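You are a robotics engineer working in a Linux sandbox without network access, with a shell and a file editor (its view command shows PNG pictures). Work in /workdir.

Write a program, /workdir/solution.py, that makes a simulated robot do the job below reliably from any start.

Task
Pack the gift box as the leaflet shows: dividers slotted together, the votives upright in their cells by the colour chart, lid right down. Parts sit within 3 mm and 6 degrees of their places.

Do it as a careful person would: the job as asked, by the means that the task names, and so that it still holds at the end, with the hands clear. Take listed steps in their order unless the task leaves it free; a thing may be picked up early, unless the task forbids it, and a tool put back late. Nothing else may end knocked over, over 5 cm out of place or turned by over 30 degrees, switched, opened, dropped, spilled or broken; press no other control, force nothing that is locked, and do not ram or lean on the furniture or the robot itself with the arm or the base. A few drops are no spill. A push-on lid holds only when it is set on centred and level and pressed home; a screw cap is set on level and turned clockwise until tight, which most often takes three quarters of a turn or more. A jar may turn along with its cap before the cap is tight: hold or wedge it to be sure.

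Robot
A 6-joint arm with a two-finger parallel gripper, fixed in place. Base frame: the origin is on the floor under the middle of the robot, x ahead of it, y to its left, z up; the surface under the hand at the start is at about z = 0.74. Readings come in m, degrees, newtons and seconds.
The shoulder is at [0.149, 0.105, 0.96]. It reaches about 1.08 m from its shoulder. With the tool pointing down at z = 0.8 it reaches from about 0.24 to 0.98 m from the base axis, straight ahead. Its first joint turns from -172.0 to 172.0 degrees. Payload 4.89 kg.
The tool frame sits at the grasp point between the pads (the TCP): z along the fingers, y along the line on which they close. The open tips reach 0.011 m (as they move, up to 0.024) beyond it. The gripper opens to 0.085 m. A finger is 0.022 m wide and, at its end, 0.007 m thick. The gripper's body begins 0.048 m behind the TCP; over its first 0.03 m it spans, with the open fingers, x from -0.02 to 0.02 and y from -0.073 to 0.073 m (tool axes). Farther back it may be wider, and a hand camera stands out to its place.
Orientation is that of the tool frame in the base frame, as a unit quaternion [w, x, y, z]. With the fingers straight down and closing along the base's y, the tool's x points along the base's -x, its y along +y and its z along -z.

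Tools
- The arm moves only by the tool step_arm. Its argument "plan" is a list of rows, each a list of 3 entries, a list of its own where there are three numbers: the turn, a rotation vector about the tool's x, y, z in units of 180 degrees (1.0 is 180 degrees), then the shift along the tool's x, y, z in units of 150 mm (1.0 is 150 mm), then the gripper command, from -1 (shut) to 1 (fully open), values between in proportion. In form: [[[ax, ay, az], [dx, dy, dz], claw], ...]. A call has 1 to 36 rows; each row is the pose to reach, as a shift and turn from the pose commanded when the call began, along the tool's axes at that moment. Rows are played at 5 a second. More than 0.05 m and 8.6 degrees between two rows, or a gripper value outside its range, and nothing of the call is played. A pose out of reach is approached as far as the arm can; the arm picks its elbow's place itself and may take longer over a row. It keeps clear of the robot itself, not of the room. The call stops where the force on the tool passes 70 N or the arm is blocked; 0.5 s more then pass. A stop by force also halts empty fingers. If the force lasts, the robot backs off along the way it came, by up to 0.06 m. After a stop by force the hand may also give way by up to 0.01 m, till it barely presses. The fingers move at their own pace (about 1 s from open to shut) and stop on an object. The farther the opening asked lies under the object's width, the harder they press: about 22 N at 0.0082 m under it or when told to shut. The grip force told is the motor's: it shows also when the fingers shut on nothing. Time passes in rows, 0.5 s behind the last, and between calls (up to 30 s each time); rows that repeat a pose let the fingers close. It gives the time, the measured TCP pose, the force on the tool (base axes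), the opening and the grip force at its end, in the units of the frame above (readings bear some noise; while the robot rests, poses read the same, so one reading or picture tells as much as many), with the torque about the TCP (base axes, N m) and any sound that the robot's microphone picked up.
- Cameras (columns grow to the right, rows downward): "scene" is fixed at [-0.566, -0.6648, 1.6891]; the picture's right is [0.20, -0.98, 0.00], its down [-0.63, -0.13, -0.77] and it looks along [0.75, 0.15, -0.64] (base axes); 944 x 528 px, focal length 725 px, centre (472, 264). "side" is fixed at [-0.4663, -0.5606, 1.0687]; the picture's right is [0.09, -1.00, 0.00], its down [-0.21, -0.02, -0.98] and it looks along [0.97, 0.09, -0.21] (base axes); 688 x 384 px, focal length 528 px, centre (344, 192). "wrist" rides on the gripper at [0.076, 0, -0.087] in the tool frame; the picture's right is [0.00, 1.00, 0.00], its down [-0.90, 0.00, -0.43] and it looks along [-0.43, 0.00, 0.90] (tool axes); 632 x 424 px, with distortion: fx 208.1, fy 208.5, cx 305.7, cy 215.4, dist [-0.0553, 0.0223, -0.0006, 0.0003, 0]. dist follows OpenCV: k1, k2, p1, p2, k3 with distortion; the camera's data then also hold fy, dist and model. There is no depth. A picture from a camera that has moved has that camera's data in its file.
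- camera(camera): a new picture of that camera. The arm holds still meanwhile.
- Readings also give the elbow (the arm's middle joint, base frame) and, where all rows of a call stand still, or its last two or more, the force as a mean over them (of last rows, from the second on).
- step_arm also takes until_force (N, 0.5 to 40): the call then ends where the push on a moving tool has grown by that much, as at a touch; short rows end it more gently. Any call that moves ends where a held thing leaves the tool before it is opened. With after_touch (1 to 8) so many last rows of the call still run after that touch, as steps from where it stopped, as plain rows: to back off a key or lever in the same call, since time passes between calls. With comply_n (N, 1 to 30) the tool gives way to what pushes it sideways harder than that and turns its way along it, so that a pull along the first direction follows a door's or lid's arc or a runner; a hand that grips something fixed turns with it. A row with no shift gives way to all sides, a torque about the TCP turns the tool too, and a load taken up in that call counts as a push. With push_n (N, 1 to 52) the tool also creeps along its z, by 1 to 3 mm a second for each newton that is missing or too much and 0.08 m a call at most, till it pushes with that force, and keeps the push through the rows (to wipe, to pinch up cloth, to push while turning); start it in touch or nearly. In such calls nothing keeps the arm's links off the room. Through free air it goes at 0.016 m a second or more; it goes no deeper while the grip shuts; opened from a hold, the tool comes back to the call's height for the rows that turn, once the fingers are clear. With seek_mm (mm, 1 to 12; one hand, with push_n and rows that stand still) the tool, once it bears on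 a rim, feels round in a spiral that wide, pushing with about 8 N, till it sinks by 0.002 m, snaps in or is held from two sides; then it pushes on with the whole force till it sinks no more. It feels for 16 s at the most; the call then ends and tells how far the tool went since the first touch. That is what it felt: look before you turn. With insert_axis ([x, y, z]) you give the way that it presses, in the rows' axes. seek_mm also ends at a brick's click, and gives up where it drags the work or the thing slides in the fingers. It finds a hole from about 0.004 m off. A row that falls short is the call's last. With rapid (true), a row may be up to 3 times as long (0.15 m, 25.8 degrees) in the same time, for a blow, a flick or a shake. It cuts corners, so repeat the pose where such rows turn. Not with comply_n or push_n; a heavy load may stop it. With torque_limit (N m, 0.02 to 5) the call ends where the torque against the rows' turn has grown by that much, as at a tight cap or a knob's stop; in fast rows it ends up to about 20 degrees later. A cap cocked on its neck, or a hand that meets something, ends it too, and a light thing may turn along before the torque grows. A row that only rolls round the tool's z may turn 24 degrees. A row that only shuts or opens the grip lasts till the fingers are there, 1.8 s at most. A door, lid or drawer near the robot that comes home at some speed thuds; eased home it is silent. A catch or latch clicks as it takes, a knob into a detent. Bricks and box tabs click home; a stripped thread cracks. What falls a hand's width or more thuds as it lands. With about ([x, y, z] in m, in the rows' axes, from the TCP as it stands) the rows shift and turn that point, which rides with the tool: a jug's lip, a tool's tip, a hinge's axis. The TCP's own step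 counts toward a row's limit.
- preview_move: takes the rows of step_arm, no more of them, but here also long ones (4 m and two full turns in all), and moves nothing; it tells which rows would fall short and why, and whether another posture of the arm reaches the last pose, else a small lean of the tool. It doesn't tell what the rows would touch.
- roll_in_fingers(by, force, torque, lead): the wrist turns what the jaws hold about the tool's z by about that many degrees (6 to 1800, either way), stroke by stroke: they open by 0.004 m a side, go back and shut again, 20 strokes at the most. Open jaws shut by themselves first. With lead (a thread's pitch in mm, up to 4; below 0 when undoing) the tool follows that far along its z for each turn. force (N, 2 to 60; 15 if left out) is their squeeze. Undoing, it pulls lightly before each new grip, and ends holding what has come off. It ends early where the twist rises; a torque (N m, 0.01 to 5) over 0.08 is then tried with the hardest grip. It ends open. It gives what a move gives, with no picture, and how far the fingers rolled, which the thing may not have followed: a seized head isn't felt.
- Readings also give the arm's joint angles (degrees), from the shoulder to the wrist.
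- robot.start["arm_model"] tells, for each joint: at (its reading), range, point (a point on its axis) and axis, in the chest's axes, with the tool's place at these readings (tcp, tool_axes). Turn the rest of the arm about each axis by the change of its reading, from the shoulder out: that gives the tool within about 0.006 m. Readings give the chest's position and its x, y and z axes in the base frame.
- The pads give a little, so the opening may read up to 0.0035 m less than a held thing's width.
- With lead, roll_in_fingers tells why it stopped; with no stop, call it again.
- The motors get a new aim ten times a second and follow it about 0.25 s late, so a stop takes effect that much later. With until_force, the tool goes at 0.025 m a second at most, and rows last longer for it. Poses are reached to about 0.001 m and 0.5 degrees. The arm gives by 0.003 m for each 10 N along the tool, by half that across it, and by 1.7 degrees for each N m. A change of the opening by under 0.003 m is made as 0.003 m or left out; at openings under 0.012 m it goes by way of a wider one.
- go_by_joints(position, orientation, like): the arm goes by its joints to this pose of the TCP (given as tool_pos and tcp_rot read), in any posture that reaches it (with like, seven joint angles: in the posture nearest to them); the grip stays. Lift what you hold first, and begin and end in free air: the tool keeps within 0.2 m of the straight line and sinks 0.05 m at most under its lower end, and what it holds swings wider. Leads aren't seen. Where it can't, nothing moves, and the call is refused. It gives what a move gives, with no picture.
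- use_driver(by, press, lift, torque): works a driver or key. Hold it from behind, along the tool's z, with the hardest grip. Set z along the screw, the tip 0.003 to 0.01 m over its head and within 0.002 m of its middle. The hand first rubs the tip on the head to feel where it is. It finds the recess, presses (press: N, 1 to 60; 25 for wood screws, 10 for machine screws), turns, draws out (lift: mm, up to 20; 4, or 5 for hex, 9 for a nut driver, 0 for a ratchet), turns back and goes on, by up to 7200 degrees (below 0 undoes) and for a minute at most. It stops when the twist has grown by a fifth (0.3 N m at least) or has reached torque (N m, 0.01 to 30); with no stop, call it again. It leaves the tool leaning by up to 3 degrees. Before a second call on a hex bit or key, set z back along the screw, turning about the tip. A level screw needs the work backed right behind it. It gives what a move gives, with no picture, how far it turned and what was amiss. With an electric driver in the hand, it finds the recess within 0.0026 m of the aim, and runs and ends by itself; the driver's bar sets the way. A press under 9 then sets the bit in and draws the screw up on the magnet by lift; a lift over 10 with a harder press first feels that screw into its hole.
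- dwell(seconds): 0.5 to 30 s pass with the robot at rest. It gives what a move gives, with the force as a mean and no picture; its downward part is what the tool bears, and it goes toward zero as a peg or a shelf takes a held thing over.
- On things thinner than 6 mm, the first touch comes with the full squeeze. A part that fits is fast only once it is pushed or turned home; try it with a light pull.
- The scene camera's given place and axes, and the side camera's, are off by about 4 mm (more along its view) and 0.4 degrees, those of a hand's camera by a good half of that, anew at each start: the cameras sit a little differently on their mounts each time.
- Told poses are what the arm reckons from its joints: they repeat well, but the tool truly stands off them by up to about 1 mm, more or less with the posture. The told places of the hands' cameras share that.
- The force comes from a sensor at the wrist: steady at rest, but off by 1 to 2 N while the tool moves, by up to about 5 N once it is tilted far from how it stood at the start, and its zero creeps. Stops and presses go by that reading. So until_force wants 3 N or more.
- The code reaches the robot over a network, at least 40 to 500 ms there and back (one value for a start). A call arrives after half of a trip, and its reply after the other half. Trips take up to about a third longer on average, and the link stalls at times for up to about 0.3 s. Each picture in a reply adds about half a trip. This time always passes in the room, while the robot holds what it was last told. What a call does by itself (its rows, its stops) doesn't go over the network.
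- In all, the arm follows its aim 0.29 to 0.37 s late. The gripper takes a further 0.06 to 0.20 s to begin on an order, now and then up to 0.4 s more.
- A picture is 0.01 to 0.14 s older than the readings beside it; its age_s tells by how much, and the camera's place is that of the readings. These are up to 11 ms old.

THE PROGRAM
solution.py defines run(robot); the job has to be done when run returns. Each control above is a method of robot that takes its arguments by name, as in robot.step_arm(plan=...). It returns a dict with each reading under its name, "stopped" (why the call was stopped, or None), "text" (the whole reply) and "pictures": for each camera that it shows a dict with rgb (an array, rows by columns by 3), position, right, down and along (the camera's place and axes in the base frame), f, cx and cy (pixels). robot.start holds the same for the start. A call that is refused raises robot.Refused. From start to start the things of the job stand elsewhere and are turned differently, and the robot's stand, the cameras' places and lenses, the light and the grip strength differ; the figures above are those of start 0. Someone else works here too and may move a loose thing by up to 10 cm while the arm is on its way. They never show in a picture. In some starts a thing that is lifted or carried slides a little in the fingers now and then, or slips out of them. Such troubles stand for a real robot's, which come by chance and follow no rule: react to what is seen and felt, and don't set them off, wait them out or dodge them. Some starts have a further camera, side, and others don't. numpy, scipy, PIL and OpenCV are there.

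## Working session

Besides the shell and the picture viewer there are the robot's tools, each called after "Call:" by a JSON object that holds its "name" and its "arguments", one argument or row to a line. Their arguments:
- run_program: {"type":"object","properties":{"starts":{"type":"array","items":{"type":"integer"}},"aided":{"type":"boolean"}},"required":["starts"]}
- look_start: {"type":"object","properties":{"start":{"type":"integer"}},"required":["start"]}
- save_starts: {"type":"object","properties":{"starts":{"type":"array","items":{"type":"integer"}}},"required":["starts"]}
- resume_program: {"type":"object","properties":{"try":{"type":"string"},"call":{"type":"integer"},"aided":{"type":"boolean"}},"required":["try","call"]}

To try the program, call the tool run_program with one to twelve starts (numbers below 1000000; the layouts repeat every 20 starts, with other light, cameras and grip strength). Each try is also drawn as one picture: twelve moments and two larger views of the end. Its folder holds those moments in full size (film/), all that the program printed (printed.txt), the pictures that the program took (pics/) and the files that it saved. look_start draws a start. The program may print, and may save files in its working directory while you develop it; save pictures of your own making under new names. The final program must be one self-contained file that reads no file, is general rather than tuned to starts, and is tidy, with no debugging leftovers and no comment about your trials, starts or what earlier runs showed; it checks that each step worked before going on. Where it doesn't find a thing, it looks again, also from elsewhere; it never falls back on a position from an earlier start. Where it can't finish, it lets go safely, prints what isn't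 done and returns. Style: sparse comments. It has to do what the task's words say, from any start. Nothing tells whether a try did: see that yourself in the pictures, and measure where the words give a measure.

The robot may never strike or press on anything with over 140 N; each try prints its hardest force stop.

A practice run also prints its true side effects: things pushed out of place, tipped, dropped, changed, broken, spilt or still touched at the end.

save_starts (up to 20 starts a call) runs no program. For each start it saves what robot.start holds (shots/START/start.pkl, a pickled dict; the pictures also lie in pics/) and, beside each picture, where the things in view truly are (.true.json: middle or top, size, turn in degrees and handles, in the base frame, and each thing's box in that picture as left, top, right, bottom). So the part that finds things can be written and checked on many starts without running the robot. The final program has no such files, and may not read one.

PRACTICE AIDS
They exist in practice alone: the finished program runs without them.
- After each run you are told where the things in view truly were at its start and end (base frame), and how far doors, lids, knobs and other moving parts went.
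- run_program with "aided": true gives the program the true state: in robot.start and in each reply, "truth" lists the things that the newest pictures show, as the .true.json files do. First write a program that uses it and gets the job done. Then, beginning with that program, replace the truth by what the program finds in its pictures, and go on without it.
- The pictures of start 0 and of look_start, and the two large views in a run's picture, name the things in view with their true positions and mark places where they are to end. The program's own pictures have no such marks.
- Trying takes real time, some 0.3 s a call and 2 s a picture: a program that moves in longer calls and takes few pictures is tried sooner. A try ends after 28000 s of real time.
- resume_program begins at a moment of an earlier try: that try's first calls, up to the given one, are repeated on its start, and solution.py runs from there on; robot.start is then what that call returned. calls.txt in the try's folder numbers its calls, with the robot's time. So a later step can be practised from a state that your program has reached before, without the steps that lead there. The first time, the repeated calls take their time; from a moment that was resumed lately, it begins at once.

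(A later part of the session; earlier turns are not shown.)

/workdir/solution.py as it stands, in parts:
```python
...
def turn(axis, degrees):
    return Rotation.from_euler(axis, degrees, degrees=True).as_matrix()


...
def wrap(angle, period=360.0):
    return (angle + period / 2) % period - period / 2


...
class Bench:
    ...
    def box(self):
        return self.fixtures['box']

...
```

Call:
{"name": "run_program", "arguments": {
  "starts": [200,201,202,203,204,205,206,207,208,209,210,211]
}}

```text
start 200: the program ran to its end; ended at 498 s after 305 calls; force stops 0; side effects: none; picture: runs/035_start200/film.png
truly, at the start (base frame, m): gift box middle [0.46, -0.407, 0.76], turned -144.0 degrees; card divider middle [0.534, -0.214, 0.767], turned -118.0 degrees; card divider middle [0.569, -0.233, 0.767], turned -118.0 degrees; card divider middle [0.604, -0.252, 0.767], turned -118.0 degrees; card divider middle [0.64, -0.271, 0.767], turned -118.0 degrees; votive middle [0.305, -0.37, 0.768], turned -127.0 degrees; votive middle [0.328, -0.479, 0.768], turned 71.0 degrees; votive middle [0.443, -0.618, 0.768], turned 114.0 degrees; votive middle [0.245, -0.547, 0.768], turned 36.0 degrees; votive middle [0.317, -0.596, 0.768], turned 55.0 degrees; votive middle [0.272, -0.66, 0.768], turned -171.0 degrees; votive middle [0.165, -0.564, 0.768], turned 159.0 degrees; votive middle [0.207, -0.697, 0.768], turned 175.0 degrees; votive middle [0.328, -0.752, 0.768], turned 95.0 degrees; gift lid middle [0.841, -0.164, 0.782], turned 123.0 degrees
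truly, at the end (base frame, m): gift box middle [0.481, -0.462, 0.76], turned -142.0 degrees; card divider middle [0.496, -0.481, 0.763], turned -142.0 degrees; card divider middle [0.467, -0.444, 0.763], turned -142.0 degrees; card divider middle [0.463, -0.477, 0.763], turned -52.0 degrees; card divider middle [0.5, -0.448, 0.763], turned -52.0 degrees; votive middle [0.491, -0.396, 0.776], turned -67.0 degrees; votive middle [0.474, -0.529, 0.776], turned 56.0 degrees; votive middle [0.481, -0.462, 0.776], turned 84.0 degrees; votive middle [0.443, -0.492, 0.776], turned 21.0 degrees; votive middle [0.548, -0.47, 0.776], turned 27.0 degrees; votive middle [0.453, -0.425, 0.776], turned 173.0 degrees; votive middle [0.519, -0.433, 0.776], turned 143.0 degrees; votive middle [0.414, -0.454, 0.776], turned 162.0 degrees; votive middle [0.511, -0.5, 0.776], turned 80.0 degrees; gift lid middle [0.482, -0.462, 0.79], turned 38.0 degrees; leaflet middle [0.719, -0.503, 0.873], turned -137.0 degrees
Setback: the views of the box do not agree.
Setback: the divider (slots down) slipped out of the fingers.
The box is packed and its lid is down.

start 201: the program ran to its end; ended at 526 s after 262 calls; force stops 0; side effects: none; picture: runs/035_start201/film.png
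truly, at the start (base frame, m): gift box middle [0.373, -0.367, 0.76], turned 72.0 degrees; card divider middle [0.516, -0.163, 0.767], turned -153.0 degrees; card divider middle [0.534, -0.198, 0.767], turned -153.0 degrees; card divider middle [0.553, -0.234, 0.767], turned -153.0 degrees; card divider middle [0.571, -0.269, 0.767], turned -153.0 degrees; votive middle [0.199, -0.425, 0.768], turned -139.0 degrees; votive middle [0.435, -0.526, 0.768], turned 1.0 degrees; votive middle [0.397, -0.609, 0.768], turned -118.0 degrees; votive middle [0.138, -0.523, 0.768], turned 17.0 degrees; votive middle [0.247, -0.557, 0.768], turned 148.0 degrees; votive middle [0.199, -0.613, 0.768], turned -98.0 degrees; votive middle [0.068, -0.745, 0.768], turned 64.0 degrees; votive middle [0.157, -0.703, 0.768], turned 175.0 degrees; votive middle [0.32, -0.764, 0.768], turned -25.0 degrees; gift lid middle [0.702, -0.037, 0.782], turned 86.0 degrees; divider rack middle [0.544, -0.216, 0.751], turned -153.0 degrees
truly, at the end (base frame, m): gift box middle [0.375, -0.367, 0.76], turned 72.0 degrees; card divider middle [0.398, -0.375, 0.763], turned 72.0 degrees; card divider middle [0.352, -0.36, 0.763], turned 72.0 degrees; card divider middle [0.368, -0.39, 0.763], turned 162.0 degrees; card divider middle [0.383, -0.345, 0.763], turned 162.0 degrees; votive middle [0.376, -0.367, 0.776], turned -123.0 degrees; votive middle [0.406, -0.428, 0.776], turned 1.0 degrees; votive middle [0.345, -0.307, 0.776], turned -118.0 degrees; votive middle [0.361, -0.413, 0.776], turned 47.0 degrees; votive middle [0.436, -0.337, 0.776], turned 163.0 degrees; votive middle [0.33, -0.352, 0.776], turned -82.0 degrees; votive middle [0.316, -0.398, 0.776], turned 94.0 degrees;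 votive middle [0.391, -0.322, 0.776], turned -155.0 degrees; votive middle [0.42, -0.382, 0.776], turned -10.0 degrees; gift lid middle [0.376, -0.367, 0.79], turned 72.0 degrees; divider rack middle [0.544, -0.216, 0.751], turned -152.0 degrees
The box is packed and its lid is down.

start 202: the program ran to its end; ended at 481 s after 262 calls; force stops 0; side effects: none; picture: runs/035_start202/film.png
truly, at the start (base frame, m): gift box middle [0.518, -0.307, 0.76], turned -137.0 degrees; card divider middle [0.643, -0.144, 0.767], turned -147.0 degrees; card divider middle [0.665, -0.177, 0.767], turned -147.0 degrees; card divider middle [0.687, -0.211, 0.767], turned -147.0 degrees; card divider middle [0.709, -0.244, 0.767], turned -147.0 degrees; votive middle [0.398, -0.21, 0.768], turned 24.0 degrees; votive middle [0.399, -0.438, 0.768], turned 43.0 degrees; votive middle [0.472, -0.499, 0.768], turned 42.0 degrees; votive middle [0.331, -0.317, 0.768], turned -162.0 degrees; votive middle [0.308, -0.483, 0.768], turned 38.0 degrees; votive middle [0.352, -0.55, 0.768], turned -42.0 degrees; votive middle [0.189, -0.421, 0.768], turned -96.0 degrees; votive middle [0.258, -0.588, 0.768], turned -155.0 degrees; votive middle [0.378, -0.621, 0.768], turned 123.0 degrees; gift lid middle [0.856, -0.055, 0.782], turned -86.0 degrees; leaflet middle [0.739, -0.449, 0.873], turned -133.0 degrees
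truly, at the end (base frame, m): gift box middle [0.521, -0.311, 0.76], turned -137.0 degrees; card divider middle [0.537, -0.329, 0.763], turned -137.0 degrees; card divider middle [0.505, -0.293, 0.763], turned -137.0 degrees; card divider middle [0.503, -0.327, 0.763], turned 133.0 degrees; card divider middle [0.539, -0.295, 0.763], turned 133.0 degrees; votive middle [0.517, -0.378, 0.776], turned -21.0 degrees; votive middle [0.521, -0.312, 0.776], turned 99.0 degrees; votive middle [0.523, -0.244, 0.776], turned 102.0 degrees; votive middle [0.588, -0.313, 0.776], turned -102.0 degrees; votive middle [0.486, -0.343, 0.776], turned 8.0 degrees; votive middle [0.487, -0.277, 0.776], turned 18.0 degrees; votive middle [0.555, -0.279, 0.776], turned -21.0 degrees; votive middle [0.453, -0.308, 0.776], turned -80.0 degrees; votive middle [0.552, -0.346, 0.776], turned -162.0 degrees; gift lid middle [0.521, -0.312, 0.79], turned -137.0 degrees; leaflet middle [0.739, -0.449, 0.873], turned -133.0 degrees
The box is packed and its lid is down.

start 203: the program ran to its end; ended at 488 s after 266 calls; force stops 0; side effects: none; picture: runs/035_start203/film.png
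truly, at the start (base frame, m): gift box middle [0.453, -0.311, 0.76], turned -135.0 degrees; card divider middle [0.588, -0.191, 0.767], turned -138.0 degrees; card divider middle [0.614, -0.221, 0.767], turned -138.0 degrees; card divider middle [0.641, -0.251, 0.767], turned -138.0 degrees; card divider middle [0.667, -0.281, 0.767], turned -138.0 degrees; votive middle [0.223, -0.393, 0.768], turned 136.0 degrees; votive middle [0.35, -0.239, 0.768], turned 78.0 degrees; votive middle [0.449, -0.483, 0.768], turned -91.0 degrees; votive middle [0.189, -0.445, 0.768], turned -46.0 degrees; votive middle [0.344, -0.453, 0.768], turned -34.0 degrees; votive middle [0.286, -0.52, 0.768], turned -159.0 degrees; votive middle [0.159, -0.601, 0.768], turned 148.0 degrees; votive middle [0.115, -0.495, 0.768], turned 18.0 degrees; votive middle [0.234, -0.673, 0.768], turned 133.0 degrees; gift lid middle [0.775, -0.011, 0.782], turned 111.0 degrees; colour chart middle [0.419, -0.757, 0.809], turned -115.0 degrees
truly, at the end (base frame, m): gift box middle [0.453, -0.311, 0.76], turned -135.0 degrees; card divider middle [0.47, -0.328, 0.763], turned 45.0 degrees; card divider middle [0.436, -0.294, 0.763], turned 45.0 degrees; card divider middle [0.436, -0.328, 0.763], turned 135.0 degrees; card divider middle [0.47, -0.294, 0.763], turned 135.0 degrees; votive middle [0.453, -0.243, 0.776], turned -148.0 degrees; votive middle [0.453, -0.377, 0.776], turned 33.0 degrees; votive middle [0.453, -0.311, 0.776], turned -121.0 degrees; votive middle [0.419, -0.277, 0.776], turned -61.0 degrees; votive middle [0.522, -0.31, 0.776], turned 26.0 degrees; votive middle [0.42, -0.345, 0.776], turned -174.0 degrees; votive middle [0.487, -0.277, 0.776], turned -122.0 degrees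; votive middle [0.487, -0.345, 0.776], turned 18.0 degrees; votive middle [0.386, -0.311, 0.776], turned 133.0 degrees; gift lid middle [0.453, -0.311, 0.79], turned 45.0 degrees; divider rack middle [0.627, -0.236, 0.751], turned -138.0 degrees
The box is packed and its lid is down.

start 204: the program ran to its end; ended at 464 s after 281 calls; force stops 0; side effects: none; picture: runs/035_start204/film.png
truly, at the start (base frame, m): gift box middle [0.434, -0.297, 0.76], turned -125.0 degrees; card divider middle [0.514, -0.117, 0.767], turned -109.0 degrees; card divider middle [0.552, -0.13, 0.767], turned -109.0 degrees; card divider middle [0.589, -0.143, 0.767], turned -109.0 degrees; card divider middle [0.627, -0.157, 0.767], turned -109.0 degrees; votive middle [0.242, -0.399, 0.768], turned 104.0 degrees; votive middle [0.312, -0.42, 0.768], turned 49.0 degrees; votive middle [0.463, -0.462, 0.768], turned 144.0 degrees; votive middle [0.19, -0.479, 0.768], turned -88.0 degrees; votive middle [0.373, -0.516, 0.768], turned 71.0 degrees; votive middle [0.345, -0.588, 0.768], turned 110.0 degrees; votive middle [0.104, -0.514, 0.768], turned 29.0 degrees; votive middle [0.167, -0.597, 0.768], turned 142.0 degrees; votive middle [0.264, -0.568, 0.768], turned 53.0 degrees; gift lid middle [0.783, -0.022, 0.782], turned -78.0 degrees; divider rack middle [0.571, -0.137, 0.751], turned -109.0 degrees
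truly, at the end (base frame, m): gift box middle [0.438, -0.299, 0.76], turned -125.0 degrees; card divider middle [0.457, -0.313, 0.763], turned -125.0 degrees; card divider middle [0.418, -0.285, 0.763], turned -125.0 degrees; card divider middle [0.424, -0.318, 0.763], turned -35.0 degrees; card divider middle [0.452, -0.279, 0.763], turned -35.0 degrees; votive middle [0.427, -0.233, 0.776], turned 89.0 degrees; votive middle [0.439, -0.299, 0.776], turned 34.0 degrees; votive middle [0.449, -0.365, 0.776], turned 114.0 degrees; votive middle [0.4, -0.272, 0.776], turned -89.0 degrees; votive middle [0.506, -0.288, 0.776], turned 56.0 degrees; votive middle [0.41, -0.337, 0.776], turned 95.0 degrees; votive middle [0.467, -0.26, 0.776], turned 44.0 degrees; votive middle [0.372, -0.31, 0.776], turned 142.0 degrees; votive middle [0.478, -0.326, 0.776], turned 53.0 degrees; gift lid middle [0.439, -0.299, 0.79], turned -126.0 degrees; divider rack middle [0.574, -0.138, 0.751], turned -111.0 degrees
Setback: the divider (slots down) is not where it was.
The box is packed and its lid is down.

start 205: the program ran to its end; ended at 424 s after 261 calls; force stops 0; side effects: none; picture: runs/035_start205/film.png
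truly, at the start (base frame, m): gift box middle [0.461, -0.317, 0.76], turned 30.0 degrees; card divider middle [0.506, -0.051, 0.767], turned -142.0 degrees; card divider middle [0.531, -0.083, 0.767], turned -142.0 degrees; card divider middle [0.556, -0.114, 0.767], turned -142.0 degrees; card divider middle [0.58, -0.146, 0.767], turned -142.0 degrees; votive middle [0.206, -0.359, 0.768], turned 46.0 degrees; votive middle [0.319, -0.456, 0.768], turned 55.0 degrees; votive middle [0.421, -0.493, 0.768], turned -92.0 degrees; votive middle [0.154, -0.433, 0.768], turned 54.0 degrees; votive middle [0.271, -0.342, 0.768], turned 42.0 degrees; votive middle [0.386, -0.558, 0.768], turned 76.0 degrees; votive middle [0.081, -0.567, 0.768], turned -12.0 degrees; votive middle [0.182, -0.551, 0.768], turned 172.0 degrees; votive middle [0.257, -0.655, 0.768], turned -86.0 degrees; gift lid middle [0.815, -0.091, 0.782], turned -140.0 degrees; colour chart middle [0.35, -0.711, 0.809], turned -124.0 degrees
truly, at the end (base frame, m): gift box middle [0.46, -0.318, 0.76], turned 30.0 degrees; card divider middle [0.473, -0.339, 0.763], turned -150.0 degrees; card divider middle [0.44, -0.33, 0.763], turned 120.0 degrees; card divider middle [0.481, -0.306, 0.763], turned 120.0 degrees; votive middle [0.478, -0.254, 0.776], turned 61.0 degrees; votive middle [0.461, -0.318, 0.776], turned 100.0 degrees; votive middle [0.443, -0.383, 0.776], turned -47.0 degrees; votive middle [0.437, -0.277, 0.776], turned 129.0 degrees; votive middle [0.527, -0.336, 0.776], turned 87.0 degrees; votive middle [0.419, -0.342, 0.776], turned 121.0 degrees; votive middle [0.395, -0.301, 0.776], turned 63.0 degrees; votive middle [0.485, -0.36, 0.776], turned -113.0 degrees; votive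 middle [0.501, -0.295, 0.776], turned -26.0 degrees; gift lid middle [0.461, -0.319, 0.79], turned -150.0 degrees; divider rack middle [0.543, -0.099, 0.751], turned -142.0 degrees; leaflet middle [0.722, -0.462, 0.873], turned -145.0 degrees
The box is packed and its lid is down.

start 206: the program ran to its end; ended at 714 s after 396 calls; force stops 0; side effects: none; picture: runs/035_start206/film.png
truly, at the start (base frame, m): gift box middle [0.505, -0.424, 0.76], turned 64.0 degrees; card divider middle [0.65, -0.224, 0.767], turned -152.0 degrees; card divider middle [0.669, -0.26, 0.767], turned -152.0 degrees; card divider middle [0.688, -0.295, 0.767], turned -152.0 degrees; card divider middle [0.707, -0.33, 0.767], turned -152.0 degrees; votive middle [0.314, -0.46, 0.768], turned -20.0 degrees; votive middle [0.441, -0.568, 0.768], turned 55.0 degrees; votive middle [0.484, -0.62, 0.768], turned -48.0 degrees; votive middle [0.237, -0.505, 0.768], turned 142.0 degrees; votive middle [0.375, -0.524, 0.768], turned 75.0 degrees; votive middle [0.427, -0.739, 0.768], turned -103.0 degrees; votive middle [0.233, -0.599, 0.768], turned 148.0 degrees; votive middle [0.242, -0.731, 0.768], turned 166.0 degrees; votive middle [0.353, -0.692, 0.768], turned 90.0 degrees; gift lid middle [0.858, -0.113, 0.782], turned -99.0 degrees; divider rack middle [0.678, -0.277, 0.751], turned -152.0 degrees
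truly, at the end (base frame, m): gift box middle [0.507, -0.424, 0.76], turned 64.0 degrees; card divider middle [0.529, -0.435, 0.763], turned 64.0 degrees; card divider middle [0.486, -0.414, 0.763], turned 64.0 degrees; card divider middle [0.497, -0.445, 0.763], turned 154.0 degrees; card divider middle [0.519, -0.402, 0.763], turned 154.0 degrees; votive middle [0.507, -0.424, 0.776], turned -20.0 degrees; votive middle [0.529, -0.488, 0.776], turned 55.0 degrees; votive middle [0.486, -0.361, 0.776], turned -47.0 degrees; votive middle [0.486, -0.467, 0.776], turned 142.0 degrees; votive middle [0.572, -0.403, 0.776], turned 75.0 degrees; votive middle [0.465, -0.404, 0.776], turned -104.0 degrees; votive middle [0.529, -0.383, 0.776], turned 163.0 degrees; votive middle [0.445, -0.447, 0.776], turned -174.0 degrees; votive middle [0.55, -0.445, 0.776], turned 90.0 degrees; gift lid middle [0.507, -0.423, 0.79], turned -116.0 degrees; leaflet middle [0.728, -0.594, 0.873], turned -131.0 degrees
Setback: the divider (slots down) slipped out of the fingers.
Setback: the divider (slots down) slipped out of the fingers.
Setback: the lid is not where it was.
Setback: the lid slipped out of the fingers.
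The box is packed and its lid is down.

start 207: the program ran to its end; ended at 434 s after 267 calls; force stops 0; side effects: none; picture: runs/035_start207/film.png
truly, at the start (base frame, m): gift box middle [0.587, -0.408, 0.76], turned -133.0 degrees; card divider middle [0.692, -0.235, 0.767], turned -147.0 degrees; card divider middle [0.714, -0.268, 0.767], turned -147.0 degrees; card divider middle [0.736, -0.302, 0.767], turned -147.0 degrees; card divider middle [0.758, -0.335, 0.767], turned -147.0 degrees; votive middle [0.424, -0.36, 0.768], turned -87.0 degrees; votive middle [0.408, -0.458, 0.768], turned -26.0 degrees; votive middle [0.536, -0.546, 0.768], turned -55.0 degrees; votive middle [0.308, -0.507, 0.768], turned -31.0 degrees; votive middle [0.403, -0.574, 0.768], turned 115.0 degrees; votive middle [0.486, -0.63, 0.768], turned -161.0 degrees; votive middle [0.233, -0.68, 0.768], turned 128.0 degrees; votive middle [0.342, -0.661, 0.768], turned -176.0 degrees; votive middle [0.403, -0.73, 0.768], turned 132.0 degrees; gift lid middle [0.96, -0.189, 0.782], turned -132.0 degrees
truly, at the end (base frame, m): gift box middle [0.588, -0.407, 0.76], turned -134.0 degrees; card divider middle [0.606, -0.423, 0.763], turned 47.0 degrees; card divider middle [0.571, -0.39, 0.763], turned 46.0 degrees; card divider middle [0.572, -0.424, 0.763], turned 136.0 degrees; card divider middle [0.605, -0.389, 0.763], turned 136.0 degrees; votive middle [0.589, -0.408, 0.776], turned -117.0 degrees; votive middle [0.586, -0.339, 0.776], turned 35.0 degrees; votive middle [0.59, -0.475, 0.776], turned -85.0 degrees; votive middle [0.554, -0.374, 0.776], turned -46.0 degrees; votive middle [0.556, -0.441, 0.776], turned 101.0 degrees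; votive middle [0.657, -0.405, 0.776], turned 169.0 degrees; votive middle [0.522, -0.409, 0.776], turned 128.0 degrees; votive middle [0.623, -0.439, 0.776], turned 169.0 degrees; votive middle [0.621, -0.372, 0.776], turned -153.0 degrees; gift lid middle [0.589, -0.407, 0.79], turned -134.0 degrees; divider rack middle [0.725, -0.285, 0.751], turned -147.0 degrees
The box is packed and its lid is down.

start 208: the program ran to its end; ended at 418 s after 263 calls; force stops 0; side effects: none; picture: runs/035_start208/film.png
truly, at the start (base frame, m): gift box middle [0.354, -0.313, 0.76], turned -2.0 degrees; card divider middle [0.465, -0.115, 0.767], turned -127.0 degrees; card divider middle [0.497, -0.139, 0.767], turned -127.0 degrees; card divider middle [0.529, -0.163, 0.767], turned -127.0 degrees; card divider middle [0.561, -0.187, 0.767], turned -127.0 degrees; votive middle [0.202, -0.376, 0.768], turned 47.0 degrees; votive middle [0.241, -0.461, 0.768], turned -165.0 degrees; votive middle [0.309, -0.507, 0.768], turned 4.0 degrees; votive middle [0.141, -0.414, 0.768], turned -168.0 degrees; votive middle [0.25, -0.577, 0.768], turned -116.0 degrees; votive middle [0.332, -0.626, 0.768], turned 21.0 degrees; votive middle [0.177, -0.514, 0.768], turned 10.0 degrees; votive middle [0.084, -0.476, 0.768], turned 59.0 degrees; votive middle [0.122, -0.552, 0.768], turned 134.0 degrees; gift lid middle [0.775, -0.075, 0.782], turned 142.0 degrees; divider rack middle [0.513, -0.151, 0.751], turned -127.0 degrees
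truly, at the end (base frame, m): gift box middle [0.356, -0.316, 0.76], turned -2.0 degrees; card divider middle [0.38, -0.317, 0.763], turned 88.0 degrees; card divider middle [0.332, -0.316, 0.763], turned 88.0 degrees; card divider middle [0.355, -0.341, 0.763], turned 178.0 degrees; card divider middle [0.357, -0.293, 0.763], turned 178.0 degrees; votive middle [0.402, -0.366, 0.776], turned 92.0 degrees; votive middle [0.357, -0.317, 0.776], turned -134.0 degrees; votive middle [0.311, -0.267, 0.776], turned 34.0 degrees; votive middle [0.406, -0.271, 0.776], turned -138.0 degrees; votive middle [0.355, -0.365, 0.776], turned -86.0 degrees; votive middle [0.309, -0.315, 0.776], turned 51.0 degrees; votive middle [0.404, -0.319, 0.776], turned 55.0 degrees; votive middle [0.358, -0.27, 0.776], turned 101.0 degrees; votive middle [0.308, -0.362, 0.776], turned 179.0 degrees; gift lid middle [0.356, -0.317, 0.79], turned 88.0 degrees; divider rack middle [0.514, -0.151, 0.751], turned -127.0 degrees
The box is packed and its lid is down.

start 209: the program ran to its end; ended at 506 s after 266 calls; force stops 0; side effects: none; picture: runs/035_start209/film.png
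truly, at the start (base frame, m): gift box middle [0.445, -0.329, 0.76], turned 63.0 degrees; card divider middle [0.508, -0.097, 0.767], turned -141.0 degrees; card divider middle [0.533, -0.128, 0.767], turned -141.0 degrees; card divider middle [0.558, -0.159, 0.767], turned -141.0 degrees; card divider middle [0.583, -0.19, 0.767], turned -141.0 degrees; votive middle [0.298, -0.411, 0.768], turned -122.0 degrees; votive middle [0.366, -0.476, 0.768], turned -10.0 degrees; votive middle [0.436, -0.568, 0.768], turned -110.0 degrees; votive middle [0.233, -0.462, 0.768], turned 80.0 degrees; votive middle [0.272, -0.585, 0.768], turned -116.0 degrees; votive middle [0.35, -0.626, 0.768], turned 82.0 degrees; votive middle [0.14, -0.542, 0.768], turned 94.0 degrees; votive middle [0.202, -0.683, 0.768], turned 41.0 degrees; votive middle [0.286, -0.695, 0.768], turned -49.0 degrees; gift lid middle [0.822, -0.074, 0.782], turned 134.0 degrees
truly, at the end (base frame, m): gift box middle [0.444, -0.329, 0.76], turned 63.0 degrees; card divider middle [0.465, -0.34, 0.763], turned 63.0 degrees; card divider middle [0.423, -0.318, 0.763], turned 63.0 degrees; card divider middle [0.433, -0.35, 0.763], turned 153.0 degrees; card divider middle [0.455, -0.308, 0.763], turned 153.0 degrees; votive middle [0.444, -0.33, 0.776], turned -122.0 degrees; votive middle [0.465, -0.393, 0.776], turned -24.0 degrees; votive middle [0.424, -0.266, 0.776], turned -125.0 degrees; votive middle [0.508, -0.309, 0.776], turned 79.0 degrees; votive middle [0.422, -0.372, 0.776], turned -116.0 degrees; votive middle [0.402, -0.308, 0.776], turned 82.0 degrees; votive middle [0.486, -0.351, 0.776], turned 108.0 degrees; votive middle [0.38, -0.351, 0.776], turned 56.0 degrees; votive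 middle [0.465, -0.287, 0.776], turned -35.0 degrees; gift lid middle [0.444, -0.328, 0.79], turned 63.0 degrees; divider rack middle [0.545, -0.143, 0.751], turned -141.0 degrees
The box is packed and its lid is down.

start 210: the program ran to its end; ended at 450 s after 261 calls; force stops 0; side effects: none; picture: runs/035_start210/film.png
truly, at the start (base frame, m): gift box middle [0.448, -0.226, 0.76], turned -157.0 degrees; card divider middle [0.65, -0.082, 0.767], turned -144.0 degrees; card divider middle [0.674, -0.114, 0.767], turned -144.0 degrees; card divider middle [0.697, -0.146, 0.767], turned -144.0 degrees; card divider middle [0.721, -0.178, 0.767], turned -144.0 degrees; votive middle [0.267, -0.327, 0.768], turned -114.0 degrees; votive middle [0.372, -0.363, 0.768], turned 53.0 degrees; votive middle [0.517, -0.402, 0.768], turned 56.0 degrees; votive middle [0.221, -0.403, 0.768], turned -173.0 degrees; votive middle [0.326, -0.466, 0.768], turned 84.0 degrees; votive middle [0.421, -0.436, 0.768], turned 90.0 degrees; votive middle [0.157, -0.497, 0.768], turned 64.0 degrees; votive middle [0.258, -0.538, 0.768], turned 148.0 degrees; votive middle [0.239, -0.615, 0.768], turned -174.0 degrees; gift lid middle [0.848, 0.049, 0.782], turned 175.0 degrees; colour chart middle [0.384, -0.667, 0.809], turned -154.0 degrees
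truly, at the end (base frame, m): gift box middle [0.449, -0.224, 0.76], turned -157.0 degrees; card divider middle [0.458, -0.246, 0.763], turned -157.0 degrees; card divider middle [0.44, -0.202, 0.763], turned -157.0 degrees; card divider middle [0.427, -0.233, 0.763], turned 113.0 degrees; card divider middle [0.471, -0.215, 0.763], turned 113.0 degrees; votive middle [0.475, -0.162, 0.776], turned -69.0 degrees; votive middle [0.424, -0.286, 0.776], turned 113.0 degrees; votive middle [0.449, -0.224, 0.776], turned 86.0 degrees; votive middle [0.432, -0.18, 0.776], turned -127.0 degrees; votive middle [0.406, -0.242, 0.776], turned 129.0 degrees; votive middle [0.512, -0.249, 0.776], turned 120.0 degrees; votive middle [0.492, -0.205, 0.776], turned 124.0 degrees; votive middle [0.467, -0.268, 0.776], turned -151.0 degrees; votive middle [0.387, -0.199, 0.776], turned -115.0 degrees; gift lid middle [0.449, -0.223, 0.79], turned 113.0 degrees; divider rack middle [0.685, -0.13, 0.751], turned -144.0 degrees
The box is packed and its lid is down.

start 211: the program ran to its end; ended at 505 s after 273 calls; force stops 0; side effects: none; picture: runs/035_start211/film.png
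truly, at the start (base frame, m): gift box middle [0.606, -0.364, 0.76], turned -54.0 degrees; card divider middle [0.692, -0.189, 0.767], turned -135.0 degrees; card divider middle [0.72, -0.217, 0.767], turned -135.0 degrees; card divider middle [0.748, -0.245, 0.767], turned -135.0 degrees; card divider middle [0.777, -0.274, 0.767], turned -135.0 degrees; votive middle [0.381, -0.357, 0.768], turned -134.0 degrees; votive middle [0.46, -0.495, 0.768], turned -156.0 degrees; votive middle [0.594, -0.551, 0.768], turned -75.0 degrees; votive middle [0.338, -0.444, 0.768], turned 43.0 degrees; votive middle [0.391, -0.528, 0.768], turned -165.0 degrees; votive middle [0.48, -0.629, 0.768], turned -32.0 degrees; votive middle [0.288, -0.529, 0.768], turned -24.0 degrees; votive middle [0.313, -0.605, 0.768], turned -132.0 degrees; votive middle [0.39, -0.677, 0.768], turned -62.0 degrees; gift lid middle [0.891, 0.037, 0.782], turned -61.0 degrees
truly, at the end (base frame, m): gift box middle [0.608, -0.367, 0.76], turned -54.0 degrees; card divider middle [0.622, -0.387, 0.763], turned -144.0 degrees; card divider middle [0.594, -0.348, 0.763], turned -144.0 degrees; card divider middle [0.589, -0.381, 0.763], turned 126.0 degrees; card divider middle [0.628, -0.353, 0.763], turned 126.0 degrees; votive middle [0.619, -0.301, 0.776], turned -89.0 degrees; votive middle [0.607, -0.368, 0.776], turned -178.0 degrees; votive middle [0.596, -0.434, 0.776], turned -30.0 degrees; votive middle [0.569, -0.396, 0.776], turned 103.0 degrees; votive middle [0.674, -0.379, 0.776], turned -105.0 degrees; votive middle [0.58, -0.33, 0.776], turned 27.0 degrees; votive middle [0.636, -0.407, 0.776], turned 36.0 degrees; votive middle [0.541, -0.357, 0.776], turned -72.0 degrees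; votive middle [0.646, -0.341, 0.776], turned -2.0 degrees; gift lid middle [0.608, -0.368, 0.79], turned -144.0 degrees; divider rack middle [0.734, -0.231, 0.751], turned -135.0 degrees
Setback: the pink votive is not where it was.
The box is packed and its lid is down.
```

```bash
cd /workdir && ls runs/035_start205 runs/035_start205/film; cat t36.py; cat runs/035_start205/printed.txt; tail -3 runs/035_start205/calls.txt; ls runs/035_start205/pics | tail -5
```

```text
runs/035_start205:
calls.txt
film
film.png
pics
printed.txt
solution.py

runs/035_start205/film:
00_0s.png
01_24s.png
02_43s.png
03_72s.png
04_96s.png
05_121s.png
06_144s.png
07_184s.png
08_231s.png
09_291s.png
10_350s.png
11_424s.png
import sys,glob,pickle,numpy as np
from solution import turn,wrap
allv=[];allc=[];alll=[]
for r in sys.argv[1].split(','):
  for d in sorted(glob.glob(f'/workdir/runs/{int(r):03d}_*')):
    S=pickle.load(open(d+'/shots.pkl','rb'))
    for s in S[::-1]:
        T=s['truth']; b=[t for t in T if t['name']=='gift box']; V=[t for t in T if t['name']=='votive']
        if b and len(V)==9 and all(np.linalg.norm(np.subtract(v['centre'],b[0]['centre'])[:2])<.08 and v['centre'][2]<.78 for v in V): break
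    else: print(d,'none'); continue
    b=b[0]; R=turn('z',b['yaw'])
    loc=lambda t:(np.subtract(t['centre'],b['centre'])@R)[:2]
    off=[np.linalg.norm(loc(v)-np.round(loc(v)/.0477)*.0477)*1e3 for v in V]
    C=[t for t in T if t['name']=='card divider']
    co=[np.linalg.norm(np.sort(np.abs(loc(c)))-(0,.0238))*1e3 for c in C]
    L=[t for t in S[-1]['truth'] if t['name']=='gift lid']; B=[t for t in S[-1]['truth'] if t['name']=='gift box'] or [b]
    lo=np.subtract(L[0]['centre'],B[0]['centre'])*1e3 if L else None
    print(d[-11:],f"t={s['t']:.0f}/{S[-1]['t']:.0f}",'votives',np.round(sorted(off),1),'tilt',max(v['tilt'] for v in V),'cards',np.round(co,1),'lid',np.round(lo,1),L[0]['tilt'],round(wrap(L[0]['yaw']-B[0]['yaw'],90),1))
    allv+=off
print(np.percentile(allv,[50,90,99,100]).round(2))
The box is packed and its lid is down.
259 421.8 s step_arm
260 421.9 s camera
261 423.8 s step_arm
288_wrist.png
291_wrist.json
291_wrist.png
300_wrist.json
300_wrist.png
```

View /workdir/runs/035_start206/film.png

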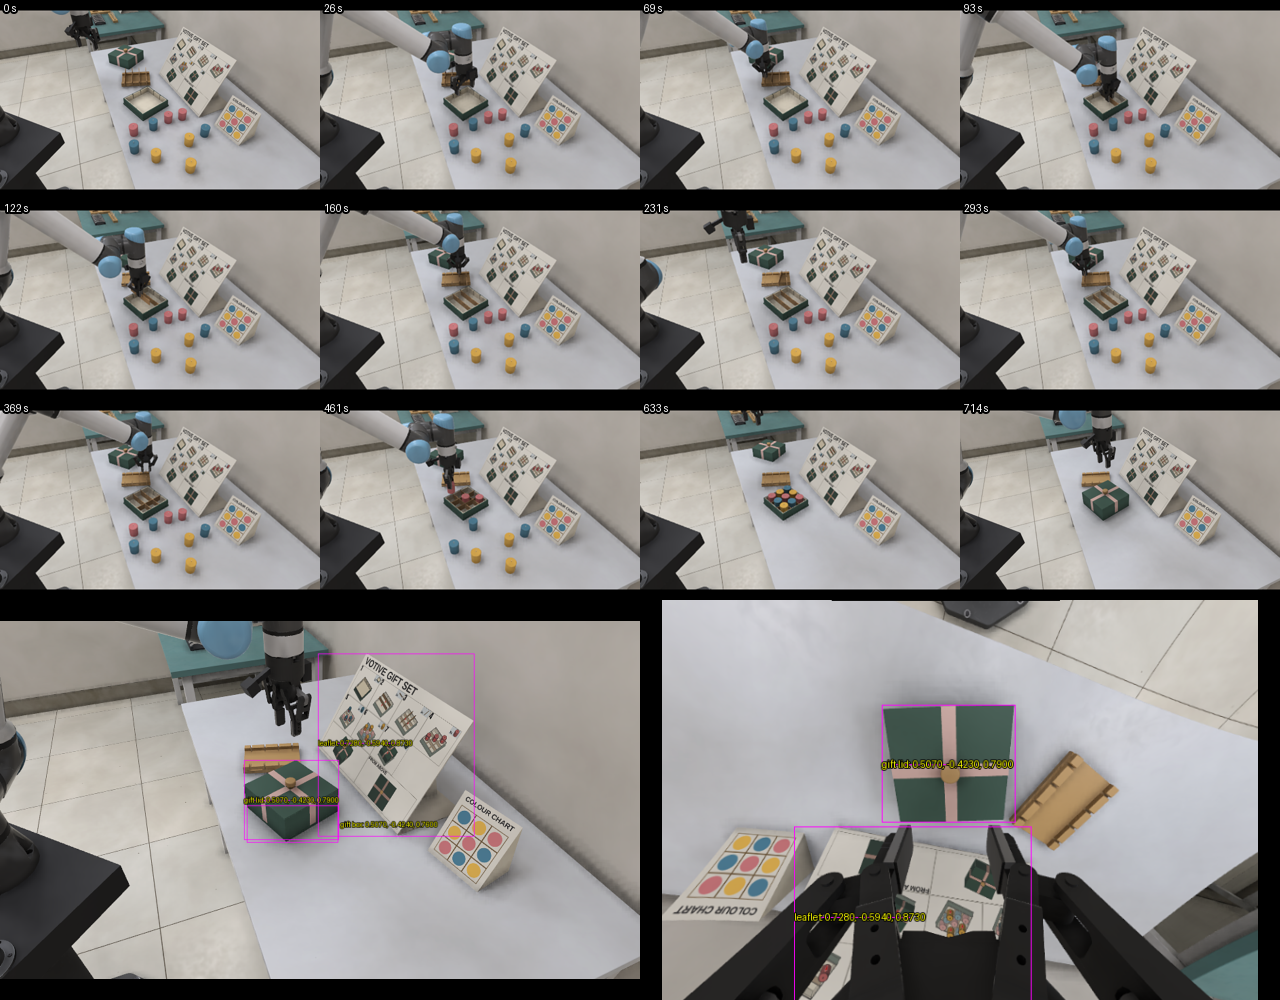

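```bash
cd /workdir && cat > endcheck.py <<'EOF'
import sys, numpy as np
from solution import turn, wrap
# start: box(x,y,yaw); cards (x,y,yaw); votives (x,y); lid (x,y,yaw)
def check(name, box, cards, votives, lid):
    R = turn('z', box[2])[:2, :2]
    loc = lambda p: (np.array(p[:2]) - box[:2]) @ R
    v = [np.linalg.norm(loc(p) - np.round(loc(p) / 47.7) * 47.7) for p in votives]
    cells = {tuple(np.round(loc(p) / 47.7).astype(int)) for p in votives}
    c = [np.linalg.norm(np.sort(np.abs(loc(p))) - (0, 23.8)) for p in cards]
    print(name, 'cells', len(cells), 'votive max %.1f' % max(v), 'cards', len(c), 'max %.1f' % max(c),
          'yaw %.0f' % max(abs(wrap(p[2] - box[2], 90)) for p in cards + [lid]), 'lid %.1f' % np.linalg.norm(loc(lid)))
for line in open(sys.argv[1]):
    name, *parts = line.split('|')
    P = [[[float(x) for x in p.split()] for p in part.split(',')] for part in parts]
    check(name, np.array(P[0][0]), P[1], P[2], P[3][0])
EOF
cat > e035.txt <<'EOF'
200|481 -462 -142|496 -481 -142,467 -444 -142,463 -477 -52,500 -448 -52|491 -396,474 -529,481 -462,443 -492,548 -470,453 -425,519 -433,414 -454,511 -500|482 -462 38
201|375 -367 72|398 -375 72,352 -360 72,368 -390 162,383 -345 162|376 -367,406 -428,345 -307,361 -413,436 -337,330 -352,316 -398,391 -322,420 -382|376 -367 72
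202|521 -311 -137|537 -329 -137,505 -293 -137,503 -327 133,539 -295 133|517 -378,521 -312,523 -244,588 -313,486 -343,487 -277,555 -279,453 -308,552 -346|521 -312 -137
203|453 -311 -135|470 -328 45,436 -294 45,436 -328 135,470 -294 135|453 -243,453 -377,453 -311,419 -277,522 -310,420 -345,487 -277,487 -345,386 -311|453 -311 45
204|438 -299 -125|457 -313 -125,418 -285 -125,424 -318 -35,452 -279 -35|427 -233,439 -299,449 -365,400 -272,506 -288,410 -337,467 -260,372 -310,478 -326|439 -299 -126
205|460 -318 30|473 -339 -150,440 -330 120,481 -306 120|478 -254,461 -318,443 -383,437 -277,527 -336,419 -342,395 -301,485 -360,501 -295|461 -319 -150
206|507 -424 64|529 -435 64,486 -414 64,497 -445 154,519 -402 154|507 -424,529 -488,486 -361,486 -467,572 -403,465 -404,529 -383,445 -447,550 -445|507 -423 -116
207|588 -407 -134|606 -423 47,571 -390 46,572 -424 136,605 -389 136|589 -408,586 -339,590 -475,554 -374,556 -441,657 -405,522 -409,623 -439,621 -372|589 -407 -134
208|356 -316 -2|380 -317 88,332 -316 88,355 -341 178,357 -293 178|402 -366,357 -317,311 -267,406 -271,355 -365,309 -315,404 -319,358 -270,308 -362|356 -317 88
209|444 -329 63|465 -340 63,423 -318 63,433 -350 153,455 -308 153|444 -330,465 -393,424 -266,508 -309,422 -372,402 -308,486 -351,380 -351,465 -287|444 -328 63
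210|449 -224 -157|458 -246 -157,440 -202 -157,427 -233 113,471 -215 113|475 -162,424 -286,449 -224,432 -180,406 -242,512 -249,492 -205,467 -268,387 -199|449 -223 113
211|608 -367 -54|622 -387 -144,594 -348 -144,589 -381 126,628 -353 126|619 -301,607 -368,596 -434,569 -396,674 -379,580 -330,636 -407,541 -357,646 -341|608 -368 -144
EOF
python3 endcheck.py e035.txt
cat > packedview.py <<'EOF'
import sys, glob, json, cv2, numpy as np
tiles=[]
for d in sorted(glob.glob(f'/workdir/runs/{int(sys.argv[1]):03d}_*')):
    files=sorted(glob.glob(d+'/pics/*_wrist.png'))
    # the last close look into the box: highest count of saturated pink/blue pixels among the last few
    best=None
    for f in files[-9:]:
        im=cv2.imread(f); hsv=cv2.cvtColor(im,cv2.COLOR_BGR2HSV)
        c=hsv[60:330,180:440]
        n=((c[...,1]>70)&(c[...,2]>70)&(c[...,0]>90)&(c[...,0]<115)).sum()
        if best is None or n>best[0]: best=(n,f,im)
    im=best[2].copy(); cv2.putText(im,d[-3:]+' '+best[1][-13:-10],(8,30),0,1,(0,0,255),2)
    tiles.append(im)
while len(tiles)%3: tiles.append(tiles[0]*0)
for k in range(0,len(tiles),6):
    t=tiles[k:k+6]
    cv2.imwrite(f'/workdir/pics/packed{k//6}.png',np.vstack([np.hstack(t[i:i+3]) for i in range(0,len(t),3)]))
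EOF
python3 packedview.py 35
```

```text
200 cells 9 votive max 2.0 cards 4 max 1.0 yaw 0 lid 1.0
201 cells 9 votive max 1.3 cards 4 max 0.9 yaw 0 lid 1.0
202 cells 9 votive max 1.7 cards 4 max 0.6 yaw 0 lid 1.0
203 cells 9 votive max 1.8 cards 4 max 0.2 yaw 0 lid 0.0
204 cells 9 votive max 1.7 cards 4 max 0.6 yaw 1 lid 1.0
205 cells 9 votive max 1.9 cards 3 max 1.2 yaw 0 lid 1.4
206 cells 9 votive max 2.2 cards 4 max 1.7 yaw 0 lid 1.0
207 cells 9 votive max 1.8 cards 4 max 1.0 yaw 1 lid 1.0
208 cells 9 votive max 1.7 cards 4 max 1.2 yaw 0 lid 1.0
209 cells 9 votive max 1.4 cards 4 max 0.3 yaw 0 lid 1.0
210 cells 9 votive max 1.6 cards 4 max 0.3 yaw 0 lid 1.0
211 cells 9 votive max 2.1 cards 4 max 0.7 yaw 0 lid 1.0
```

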